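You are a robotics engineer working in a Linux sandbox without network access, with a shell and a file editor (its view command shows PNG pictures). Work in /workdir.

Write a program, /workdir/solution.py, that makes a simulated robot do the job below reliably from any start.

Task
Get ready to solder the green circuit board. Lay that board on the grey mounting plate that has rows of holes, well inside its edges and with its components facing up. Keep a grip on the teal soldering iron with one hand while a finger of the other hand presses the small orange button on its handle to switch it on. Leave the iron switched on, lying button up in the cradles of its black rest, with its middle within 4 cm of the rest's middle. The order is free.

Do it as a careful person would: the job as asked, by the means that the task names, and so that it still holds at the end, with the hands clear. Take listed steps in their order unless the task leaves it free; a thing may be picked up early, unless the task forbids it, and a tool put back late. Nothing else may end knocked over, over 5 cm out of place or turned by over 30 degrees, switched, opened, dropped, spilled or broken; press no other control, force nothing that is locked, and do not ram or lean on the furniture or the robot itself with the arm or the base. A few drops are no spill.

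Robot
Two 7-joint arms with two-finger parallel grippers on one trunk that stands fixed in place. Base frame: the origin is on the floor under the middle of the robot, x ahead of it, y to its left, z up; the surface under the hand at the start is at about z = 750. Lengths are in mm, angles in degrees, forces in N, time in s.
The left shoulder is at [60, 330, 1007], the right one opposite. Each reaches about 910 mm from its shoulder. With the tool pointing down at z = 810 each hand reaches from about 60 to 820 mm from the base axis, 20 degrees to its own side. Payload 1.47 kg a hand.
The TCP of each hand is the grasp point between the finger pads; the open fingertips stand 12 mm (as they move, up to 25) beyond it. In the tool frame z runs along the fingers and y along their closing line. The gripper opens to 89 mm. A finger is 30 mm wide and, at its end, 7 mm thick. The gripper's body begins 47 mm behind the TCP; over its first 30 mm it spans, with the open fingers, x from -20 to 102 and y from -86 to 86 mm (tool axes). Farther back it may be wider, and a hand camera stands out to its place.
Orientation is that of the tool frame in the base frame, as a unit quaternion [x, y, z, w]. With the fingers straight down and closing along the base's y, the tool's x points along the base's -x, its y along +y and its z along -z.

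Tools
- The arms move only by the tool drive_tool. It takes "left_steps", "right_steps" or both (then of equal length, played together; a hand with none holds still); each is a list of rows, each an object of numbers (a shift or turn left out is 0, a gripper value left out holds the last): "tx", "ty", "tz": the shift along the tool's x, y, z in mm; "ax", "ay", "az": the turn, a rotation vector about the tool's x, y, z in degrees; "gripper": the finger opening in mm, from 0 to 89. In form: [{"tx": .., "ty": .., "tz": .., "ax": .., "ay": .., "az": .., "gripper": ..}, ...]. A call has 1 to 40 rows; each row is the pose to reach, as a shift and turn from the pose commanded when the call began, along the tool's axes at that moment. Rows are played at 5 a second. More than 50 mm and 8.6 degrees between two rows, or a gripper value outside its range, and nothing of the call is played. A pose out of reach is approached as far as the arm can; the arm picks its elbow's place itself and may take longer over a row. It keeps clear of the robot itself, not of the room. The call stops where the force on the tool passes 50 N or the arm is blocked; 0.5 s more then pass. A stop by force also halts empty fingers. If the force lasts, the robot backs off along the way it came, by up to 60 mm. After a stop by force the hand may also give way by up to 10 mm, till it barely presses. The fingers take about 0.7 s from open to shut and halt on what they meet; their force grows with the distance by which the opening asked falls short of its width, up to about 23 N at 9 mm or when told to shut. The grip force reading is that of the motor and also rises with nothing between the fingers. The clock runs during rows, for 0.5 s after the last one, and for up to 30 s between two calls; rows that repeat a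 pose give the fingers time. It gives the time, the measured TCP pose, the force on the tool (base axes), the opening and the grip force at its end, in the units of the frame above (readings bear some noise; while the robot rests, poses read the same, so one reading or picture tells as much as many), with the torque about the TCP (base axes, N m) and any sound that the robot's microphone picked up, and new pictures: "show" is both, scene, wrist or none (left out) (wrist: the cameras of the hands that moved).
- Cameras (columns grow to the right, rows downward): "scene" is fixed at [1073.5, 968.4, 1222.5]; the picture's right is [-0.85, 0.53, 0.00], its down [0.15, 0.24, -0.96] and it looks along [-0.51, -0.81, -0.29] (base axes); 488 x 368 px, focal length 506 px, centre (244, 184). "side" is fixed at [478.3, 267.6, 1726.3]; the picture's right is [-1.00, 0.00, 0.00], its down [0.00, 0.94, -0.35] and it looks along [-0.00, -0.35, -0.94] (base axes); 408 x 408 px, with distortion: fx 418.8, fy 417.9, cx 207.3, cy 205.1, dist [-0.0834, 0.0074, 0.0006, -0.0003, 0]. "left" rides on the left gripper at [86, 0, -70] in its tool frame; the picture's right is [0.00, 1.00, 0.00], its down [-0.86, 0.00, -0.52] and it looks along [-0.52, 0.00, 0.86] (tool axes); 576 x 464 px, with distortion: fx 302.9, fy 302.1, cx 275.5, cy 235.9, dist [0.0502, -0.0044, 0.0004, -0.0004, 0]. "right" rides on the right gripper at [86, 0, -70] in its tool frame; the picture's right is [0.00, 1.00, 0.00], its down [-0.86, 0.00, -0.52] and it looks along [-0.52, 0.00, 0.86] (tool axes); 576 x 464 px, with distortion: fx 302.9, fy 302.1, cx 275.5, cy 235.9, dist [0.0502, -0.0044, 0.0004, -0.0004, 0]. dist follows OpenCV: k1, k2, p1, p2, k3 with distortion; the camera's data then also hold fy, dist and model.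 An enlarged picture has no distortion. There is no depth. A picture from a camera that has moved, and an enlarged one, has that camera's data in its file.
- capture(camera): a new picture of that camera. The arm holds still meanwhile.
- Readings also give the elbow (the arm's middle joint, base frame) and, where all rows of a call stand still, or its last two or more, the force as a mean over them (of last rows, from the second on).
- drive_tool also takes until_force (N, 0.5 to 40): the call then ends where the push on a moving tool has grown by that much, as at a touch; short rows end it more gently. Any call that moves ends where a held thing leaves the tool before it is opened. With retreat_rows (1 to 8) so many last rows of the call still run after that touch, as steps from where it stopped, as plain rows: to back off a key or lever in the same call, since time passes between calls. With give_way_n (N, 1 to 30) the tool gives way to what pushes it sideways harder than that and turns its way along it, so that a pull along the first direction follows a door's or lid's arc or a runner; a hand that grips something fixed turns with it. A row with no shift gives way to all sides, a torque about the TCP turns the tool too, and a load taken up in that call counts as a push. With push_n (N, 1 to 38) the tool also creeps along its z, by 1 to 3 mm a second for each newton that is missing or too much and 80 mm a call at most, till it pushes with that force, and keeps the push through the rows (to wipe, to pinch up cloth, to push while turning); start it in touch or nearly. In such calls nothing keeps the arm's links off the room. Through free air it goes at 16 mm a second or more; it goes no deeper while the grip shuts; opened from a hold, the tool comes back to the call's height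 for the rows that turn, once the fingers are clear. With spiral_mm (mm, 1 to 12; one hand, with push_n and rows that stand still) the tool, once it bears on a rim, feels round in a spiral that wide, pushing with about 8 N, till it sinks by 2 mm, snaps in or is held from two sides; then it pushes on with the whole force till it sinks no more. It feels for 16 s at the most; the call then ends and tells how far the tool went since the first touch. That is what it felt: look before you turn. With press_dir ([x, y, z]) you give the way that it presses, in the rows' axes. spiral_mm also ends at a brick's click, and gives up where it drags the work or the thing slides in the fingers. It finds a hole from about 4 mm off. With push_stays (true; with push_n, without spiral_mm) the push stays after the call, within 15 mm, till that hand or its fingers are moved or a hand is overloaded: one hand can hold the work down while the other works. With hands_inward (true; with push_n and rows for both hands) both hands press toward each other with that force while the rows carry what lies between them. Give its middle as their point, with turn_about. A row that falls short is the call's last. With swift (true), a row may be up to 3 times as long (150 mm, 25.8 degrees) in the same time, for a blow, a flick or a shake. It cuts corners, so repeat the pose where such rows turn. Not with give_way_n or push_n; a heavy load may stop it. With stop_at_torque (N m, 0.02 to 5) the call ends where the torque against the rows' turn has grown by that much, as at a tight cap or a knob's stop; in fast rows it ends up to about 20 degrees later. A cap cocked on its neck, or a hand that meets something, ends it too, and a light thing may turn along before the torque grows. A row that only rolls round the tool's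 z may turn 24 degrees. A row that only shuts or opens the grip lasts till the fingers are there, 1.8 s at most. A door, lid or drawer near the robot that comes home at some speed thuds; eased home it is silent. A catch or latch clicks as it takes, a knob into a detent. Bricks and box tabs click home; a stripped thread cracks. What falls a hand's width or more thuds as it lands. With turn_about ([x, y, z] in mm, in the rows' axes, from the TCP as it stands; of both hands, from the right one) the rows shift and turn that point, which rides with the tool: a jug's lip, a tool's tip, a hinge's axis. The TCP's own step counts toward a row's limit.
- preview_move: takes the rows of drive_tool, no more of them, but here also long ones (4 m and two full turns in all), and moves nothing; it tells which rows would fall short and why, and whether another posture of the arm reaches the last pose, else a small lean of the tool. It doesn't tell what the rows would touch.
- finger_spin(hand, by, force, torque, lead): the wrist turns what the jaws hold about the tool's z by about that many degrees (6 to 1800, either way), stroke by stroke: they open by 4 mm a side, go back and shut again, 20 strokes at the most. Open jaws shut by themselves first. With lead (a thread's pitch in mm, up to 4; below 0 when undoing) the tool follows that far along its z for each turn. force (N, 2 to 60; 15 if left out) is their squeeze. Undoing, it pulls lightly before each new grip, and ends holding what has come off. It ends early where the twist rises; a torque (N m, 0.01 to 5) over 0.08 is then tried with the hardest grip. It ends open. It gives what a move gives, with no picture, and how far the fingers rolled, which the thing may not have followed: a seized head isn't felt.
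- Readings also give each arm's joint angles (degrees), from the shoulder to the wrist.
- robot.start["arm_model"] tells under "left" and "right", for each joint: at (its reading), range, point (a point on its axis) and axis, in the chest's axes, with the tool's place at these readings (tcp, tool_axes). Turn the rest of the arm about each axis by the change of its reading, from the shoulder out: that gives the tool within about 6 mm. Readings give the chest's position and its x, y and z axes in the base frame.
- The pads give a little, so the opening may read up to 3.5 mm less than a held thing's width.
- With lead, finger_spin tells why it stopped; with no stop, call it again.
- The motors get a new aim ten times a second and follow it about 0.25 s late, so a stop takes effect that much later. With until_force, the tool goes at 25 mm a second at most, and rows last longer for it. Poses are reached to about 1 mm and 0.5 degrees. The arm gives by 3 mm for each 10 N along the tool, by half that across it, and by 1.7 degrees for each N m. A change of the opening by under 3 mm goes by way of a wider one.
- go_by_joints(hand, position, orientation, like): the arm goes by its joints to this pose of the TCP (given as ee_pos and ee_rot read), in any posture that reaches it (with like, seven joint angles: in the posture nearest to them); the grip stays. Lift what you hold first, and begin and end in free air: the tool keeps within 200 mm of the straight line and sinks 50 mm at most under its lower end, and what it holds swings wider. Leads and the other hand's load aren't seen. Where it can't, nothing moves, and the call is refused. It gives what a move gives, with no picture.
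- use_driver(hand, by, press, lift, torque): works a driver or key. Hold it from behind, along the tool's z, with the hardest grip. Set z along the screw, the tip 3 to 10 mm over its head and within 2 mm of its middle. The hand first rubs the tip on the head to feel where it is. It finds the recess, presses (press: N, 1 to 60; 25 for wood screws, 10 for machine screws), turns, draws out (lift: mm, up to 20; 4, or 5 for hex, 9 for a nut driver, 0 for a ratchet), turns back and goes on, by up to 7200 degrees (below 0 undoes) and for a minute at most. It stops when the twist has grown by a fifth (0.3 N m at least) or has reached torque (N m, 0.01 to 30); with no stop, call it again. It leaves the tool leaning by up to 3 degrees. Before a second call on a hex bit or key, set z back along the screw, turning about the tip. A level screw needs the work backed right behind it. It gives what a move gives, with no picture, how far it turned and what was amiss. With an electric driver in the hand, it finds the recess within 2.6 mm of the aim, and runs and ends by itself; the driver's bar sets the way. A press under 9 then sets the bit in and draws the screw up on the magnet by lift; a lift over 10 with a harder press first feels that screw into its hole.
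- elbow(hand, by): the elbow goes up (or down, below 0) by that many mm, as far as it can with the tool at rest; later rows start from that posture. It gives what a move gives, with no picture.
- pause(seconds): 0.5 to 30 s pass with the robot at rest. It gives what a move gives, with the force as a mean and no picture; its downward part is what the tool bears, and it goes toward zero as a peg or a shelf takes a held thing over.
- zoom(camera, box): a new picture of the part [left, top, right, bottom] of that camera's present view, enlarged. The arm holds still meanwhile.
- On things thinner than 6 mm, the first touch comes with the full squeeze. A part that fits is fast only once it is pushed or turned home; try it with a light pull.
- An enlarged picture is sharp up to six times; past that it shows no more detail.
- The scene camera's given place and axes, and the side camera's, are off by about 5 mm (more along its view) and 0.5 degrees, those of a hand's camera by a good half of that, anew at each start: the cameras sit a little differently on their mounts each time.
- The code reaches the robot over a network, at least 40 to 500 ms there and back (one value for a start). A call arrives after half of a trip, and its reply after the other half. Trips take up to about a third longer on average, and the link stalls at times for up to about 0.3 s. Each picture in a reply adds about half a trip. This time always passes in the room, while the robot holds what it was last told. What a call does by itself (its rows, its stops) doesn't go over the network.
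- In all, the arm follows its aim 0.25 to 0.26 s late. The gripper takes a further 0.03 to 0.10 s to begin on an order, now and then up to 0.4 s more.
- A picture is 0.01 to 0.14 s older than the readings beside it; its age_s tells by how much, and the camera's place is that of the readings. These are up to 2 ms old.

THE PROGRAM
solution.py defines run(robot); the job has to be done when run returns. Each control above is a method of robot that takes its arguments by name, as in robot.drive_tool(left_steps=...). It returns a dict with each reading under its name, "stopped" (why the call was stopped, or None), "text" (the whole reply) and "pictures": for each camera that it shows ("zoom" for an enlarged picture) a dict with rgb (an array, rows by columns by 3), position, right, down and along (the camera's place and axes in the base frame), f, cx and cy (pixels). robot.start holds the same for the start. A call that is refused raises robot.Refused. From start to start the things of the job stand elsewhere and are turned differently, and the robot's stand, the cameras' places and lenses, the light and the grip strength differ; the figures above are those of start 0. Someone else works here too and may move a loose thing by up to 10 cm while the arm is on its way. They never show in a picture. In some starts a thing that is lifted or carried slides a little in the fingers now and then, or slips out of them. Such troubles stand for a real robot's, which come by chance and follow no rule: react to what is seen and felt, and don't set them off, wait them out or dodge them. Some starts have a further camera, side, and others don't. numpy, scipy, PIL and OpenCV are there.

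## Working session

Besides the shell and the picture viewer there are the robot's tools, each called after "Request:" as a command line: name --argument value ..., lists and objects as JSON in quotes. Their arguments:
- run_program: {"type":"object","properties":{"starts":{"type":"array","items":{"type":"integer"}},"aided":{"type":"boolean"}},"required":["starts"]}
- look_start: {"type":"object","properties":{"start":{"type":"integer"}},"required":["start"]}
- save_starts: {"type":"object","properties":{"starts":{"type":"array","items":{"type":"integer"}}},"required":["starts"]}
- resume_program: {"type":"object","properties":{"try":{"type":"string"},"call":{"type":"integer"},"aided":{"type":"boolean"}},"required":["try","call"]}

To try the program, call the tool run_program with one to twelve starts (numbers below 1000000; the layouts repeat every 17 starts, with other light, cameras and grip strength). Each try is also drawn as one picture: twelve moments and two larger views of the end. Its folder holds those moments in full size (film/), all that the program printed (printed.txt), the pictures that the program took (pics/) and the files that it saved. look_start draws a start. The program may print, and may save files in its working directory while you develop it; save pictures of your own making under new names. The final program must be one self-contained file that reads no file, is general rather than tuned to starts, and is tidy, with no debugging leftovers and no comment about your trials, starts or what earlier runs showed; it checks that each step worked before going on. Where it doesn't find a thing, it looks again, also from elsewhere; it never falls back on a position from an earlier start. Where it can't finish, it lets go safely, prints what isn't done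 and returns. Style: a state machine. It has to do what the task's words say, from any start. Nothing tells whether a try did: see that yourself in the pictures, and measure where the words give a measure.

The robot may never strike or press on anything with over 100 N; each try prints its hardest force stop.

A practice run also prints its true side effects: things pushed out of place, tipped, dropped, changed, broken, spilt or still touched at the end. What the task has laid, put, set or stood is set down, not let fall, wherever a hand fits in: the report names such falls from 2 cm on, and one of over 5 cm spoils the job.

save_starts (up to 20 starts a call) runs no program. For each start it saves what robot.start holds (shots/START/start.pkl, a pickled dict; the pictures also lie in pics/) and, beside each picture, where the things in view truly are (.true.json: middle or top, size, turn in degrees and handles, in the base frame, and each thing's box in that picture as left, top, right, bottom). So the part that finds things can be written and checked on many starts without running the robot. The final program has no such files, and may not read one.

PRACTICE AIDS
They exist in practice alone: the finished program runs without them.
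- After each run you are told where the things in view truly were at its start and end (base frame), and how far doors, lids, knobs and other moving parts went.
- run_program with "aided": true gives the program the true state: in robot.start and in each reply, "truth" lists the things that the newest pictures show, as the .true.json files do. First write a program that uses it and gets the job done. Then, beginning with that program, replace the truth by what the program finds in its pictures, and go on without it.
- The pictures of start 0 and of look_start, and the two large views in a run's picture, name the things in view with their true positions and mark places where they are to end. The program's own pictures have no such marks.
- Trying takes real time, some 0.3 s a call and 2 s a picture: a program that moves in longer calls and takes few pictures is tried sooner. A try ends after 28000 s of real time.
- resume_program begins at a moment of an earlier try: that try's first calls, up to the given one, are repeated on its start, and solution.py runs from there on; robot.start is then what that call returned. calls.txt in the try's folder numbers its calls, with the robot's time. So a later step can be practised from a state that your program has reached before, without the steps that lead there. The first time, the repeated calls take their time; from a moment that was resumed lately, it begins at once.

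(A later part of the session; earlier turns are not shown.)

View /workdir/dev/v.png

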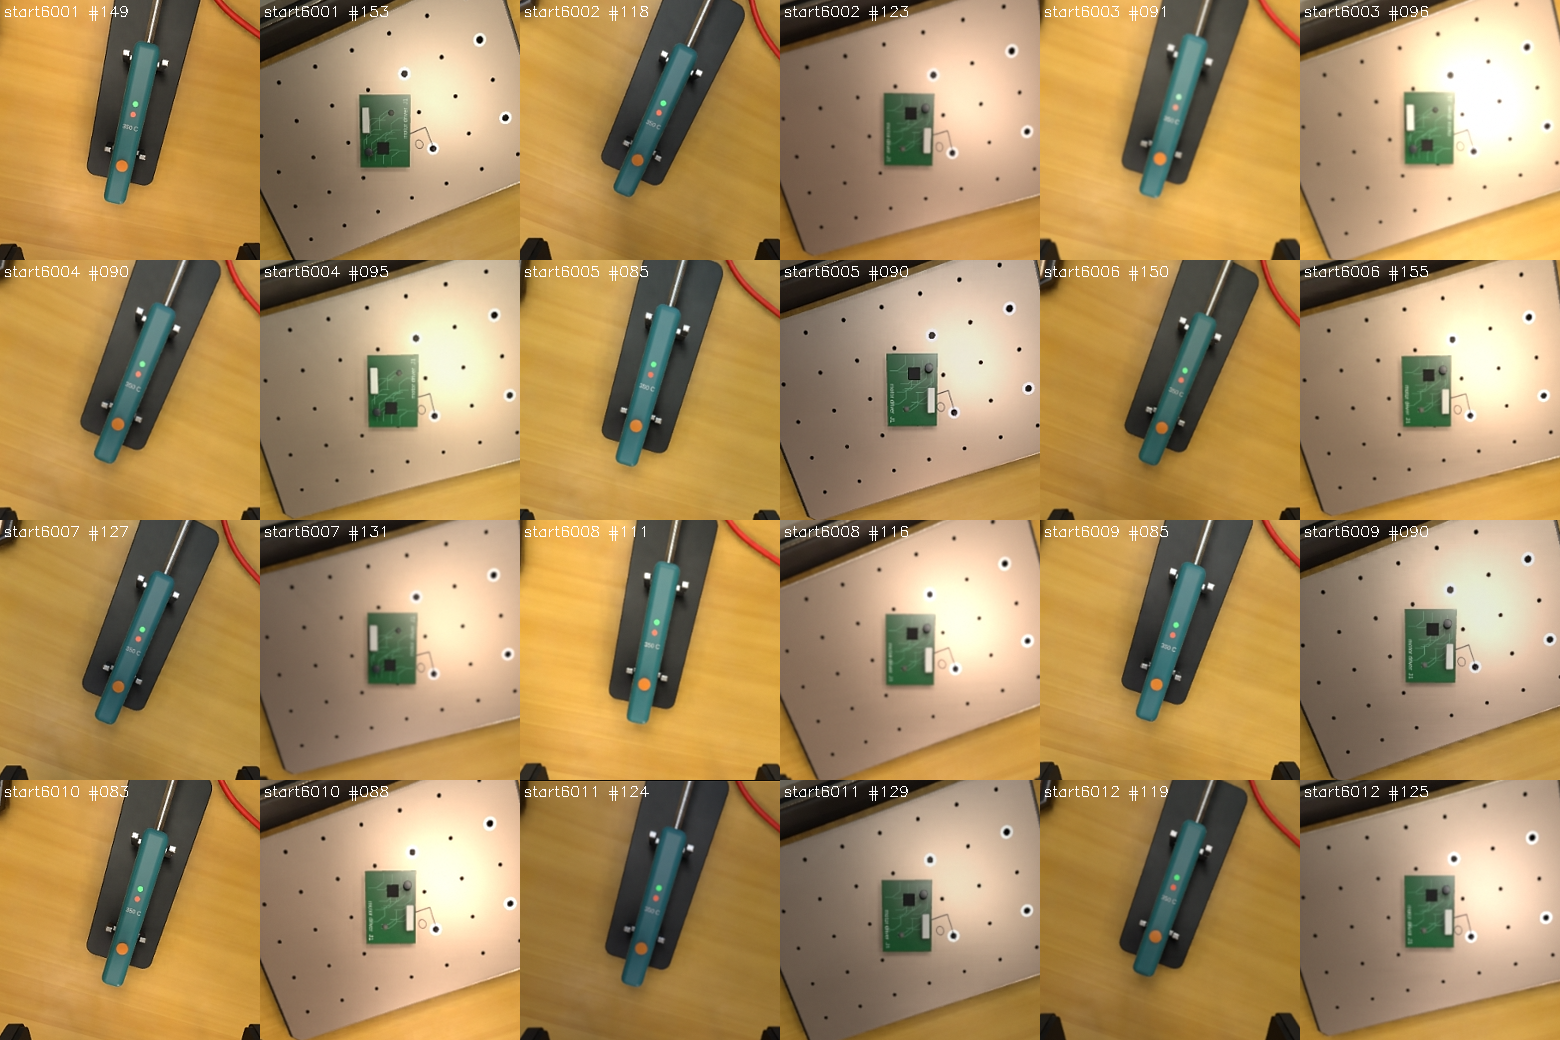

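```bash
cd /workdir && head -c 900 runs/024_start6001/calls.txt; echo; for r in $(grep -lE "LAY_(BOARD|IRON):" runs/02[234]_*/printed.txt | xargs -n1 dirname); do echo "== $r: $(grep -E '^[A-Z_]+:' $r/printed.txt | cut -d: -f1 | tr '\n' ' ')"; ls $r | tr '\n' ' '; echo; done | head -30
```

```text
1 10.1 s drive_tool
2 11.4 s drive_tool
3 11.6 s preview_move
4 19.1 s drive_tool
5 20.4 s drive_tool
6 20.5 s capture
7 21.1 s preview_move
8 25.2 s drive_tool
9 25.4 s capture
10 27.0 s drive_tool
11 27.2 s capture
12 30.3 s drive_tool
13 31.9 s drive_tool
14 32.1 s preview_move
15 33.8 s drive_tool
16 34.0 s preview_move
17 38.1 s drive_tool
18 39.6 s drive_tool
19 40.9 s drive_tool
20 41.1 s preview_move
21 43.3 s drive_tool
22 43.5 s capture
23 44.4 s preview_move
24 47.2 s drive_tool
25 47.4 s capture
26 49.0 s drive_tool
27 49.2 s capture
28 52.3 s drive_tool
29 54.0 s drive_tool
30 54.1 s preview_move
31 55.8 s drive_tool
32 56.2 s preview_move
33 59.9 s drive_tool
34 65.5 s drive_tool
35 67.1 s drive_tool
36 68.6 s drive_tool
37 68.8 s preview_move
38 70.9 s drive_tool
39 71.0 s capture
40 75.2 s drive_tool
41 75.3 s preview_move
42 78.0 s drive_tool
43 78.2 s capture
44 78.8 s 
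== runs/022_start107: PICK_BOARD LAY_IRON 
calls.txt film film.png pics printed.txt solution.py 
== runs/022_start109: LAY_BOARD 
calls.txt film film.png pics printed.txt solution.py 
== runs/023_start112: LAY_IRON PICK_IRON 
calls.txt film film.png pics printed.txt solution.py 
== runs/023_start114: PICK_BOARD LAY_IRON PICK_IRON 
calls.txt film film.png pics printed.txt solution.py 
== runs/023_start480021: LAY_BOARD LAY_BOARD 
calls.txt film film.png pics printed.txt solution.py 
== runs/023_start70001: LAY_BOARD 
calls.txt film film.png pics printed.txt solution.py 
== runs/024_start6001: LAY_BOARD PICK_IRON SWITCH_ON 
calls.txt film film.png pics printed.txt solution.py 
== runs/024_start6006: LAY_IRON 
calls.txt film film.png pics printed.txt solution.py 
```

```bash
cd /workdir && for r in 022_start109 023_start70001 023_start480021 024_start6001 022_start107 023_start112 023_start114 024_start6006 022_start101; do echo "$r: $(awk '{printf "%s", ($4=="capture"?"C":($4=="preview_move"?"p":"d"))}' runs/$r/calls.txt)"; done; cmp solution.py runs/024_start6001/solution.py && cmp solution.py runs/022_start100/solution.py && echo identical
```

```text
022_start109: ddpddCpdCpdCdCddpdpdddpddCdpdCpdCpdCdCddpdpddCddCdddCddpdCpdCpdCddddpdCpdCdpddCd
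023_start70001: ddpddCpdCpdCdCddpdpddddpdCdpdCpdCpdCdCddpdpdCddCdddCddpdCddddpdCpdCdpdCd
023_start480021: ddpddCpdCdCddpdpdddpdCpdCdCddpdpdddpdCdpdCpdCpdCdCddpdpdCddCdddCddpdCddddpdCpdCdpdCd
024_start6001: ddpddCpdCdCddpdpdddpdCpdCdCddpdpddddpdCdpdCpdCpdCdCddpdddpdCpdCpdCpdCdCddpdpdddpdCdpdCdpdCpdCdCddpdpdCddCdddCddpdCddddpdCpdCdpdCdd
022_start107: ddpddCpdCdCdpdCpdCdCddpdpddddpdCdpdCdpdCpdCdCddpdpddddddpdCdpdCdpdCdCddpdpdCddCdddCdddCddpdddpdCpdCpdCpdCdCddpdpdCpdCddddpdCpdCdpdCd
023_start112: ddpddCpdCdCddpdpddddpdCdpdCdpdCdpdCdCddpdpdCddCdddCdddpdddpdCpddCpdCpdCdCddpdCdpdCdpdCdCddpdpdCpdCddddpdCpdCdpdCd
023_start114: ddpddCpdCpdCdCddpdddpdCpdCpdCdCddpdpddddpdCdpdCdpdCdpdCpdCdCddpdpdCddCdddCddpdddpdCpdCpdCpdCpdCpdCdpdCdCddpdpdddddpdCdpdCpdCpdCpdCdpdddddpdCdpdCdpdCdCddpdddpdCdpdCpdCdpdCdCddpdpdCpdCddddpdCpdCdpdCd
024_start6006: ddpddCpdCdCddpdpddddpdCdpdCdpddCpdCdCddpdpdddddddpdCdpdCdpdCdCddpdpdCddCdddCdddCdddCddpdddpdCpdCpdCpdCdCddpdpdCpdCddddpdCpdCdpdCd
022_start101: ddpddCpdCdCddpdpddddpdCdpdCpdCpdCdCddpdpdCddCdddCdddCddpdCddddpdCpdCdpdCd
identical
```

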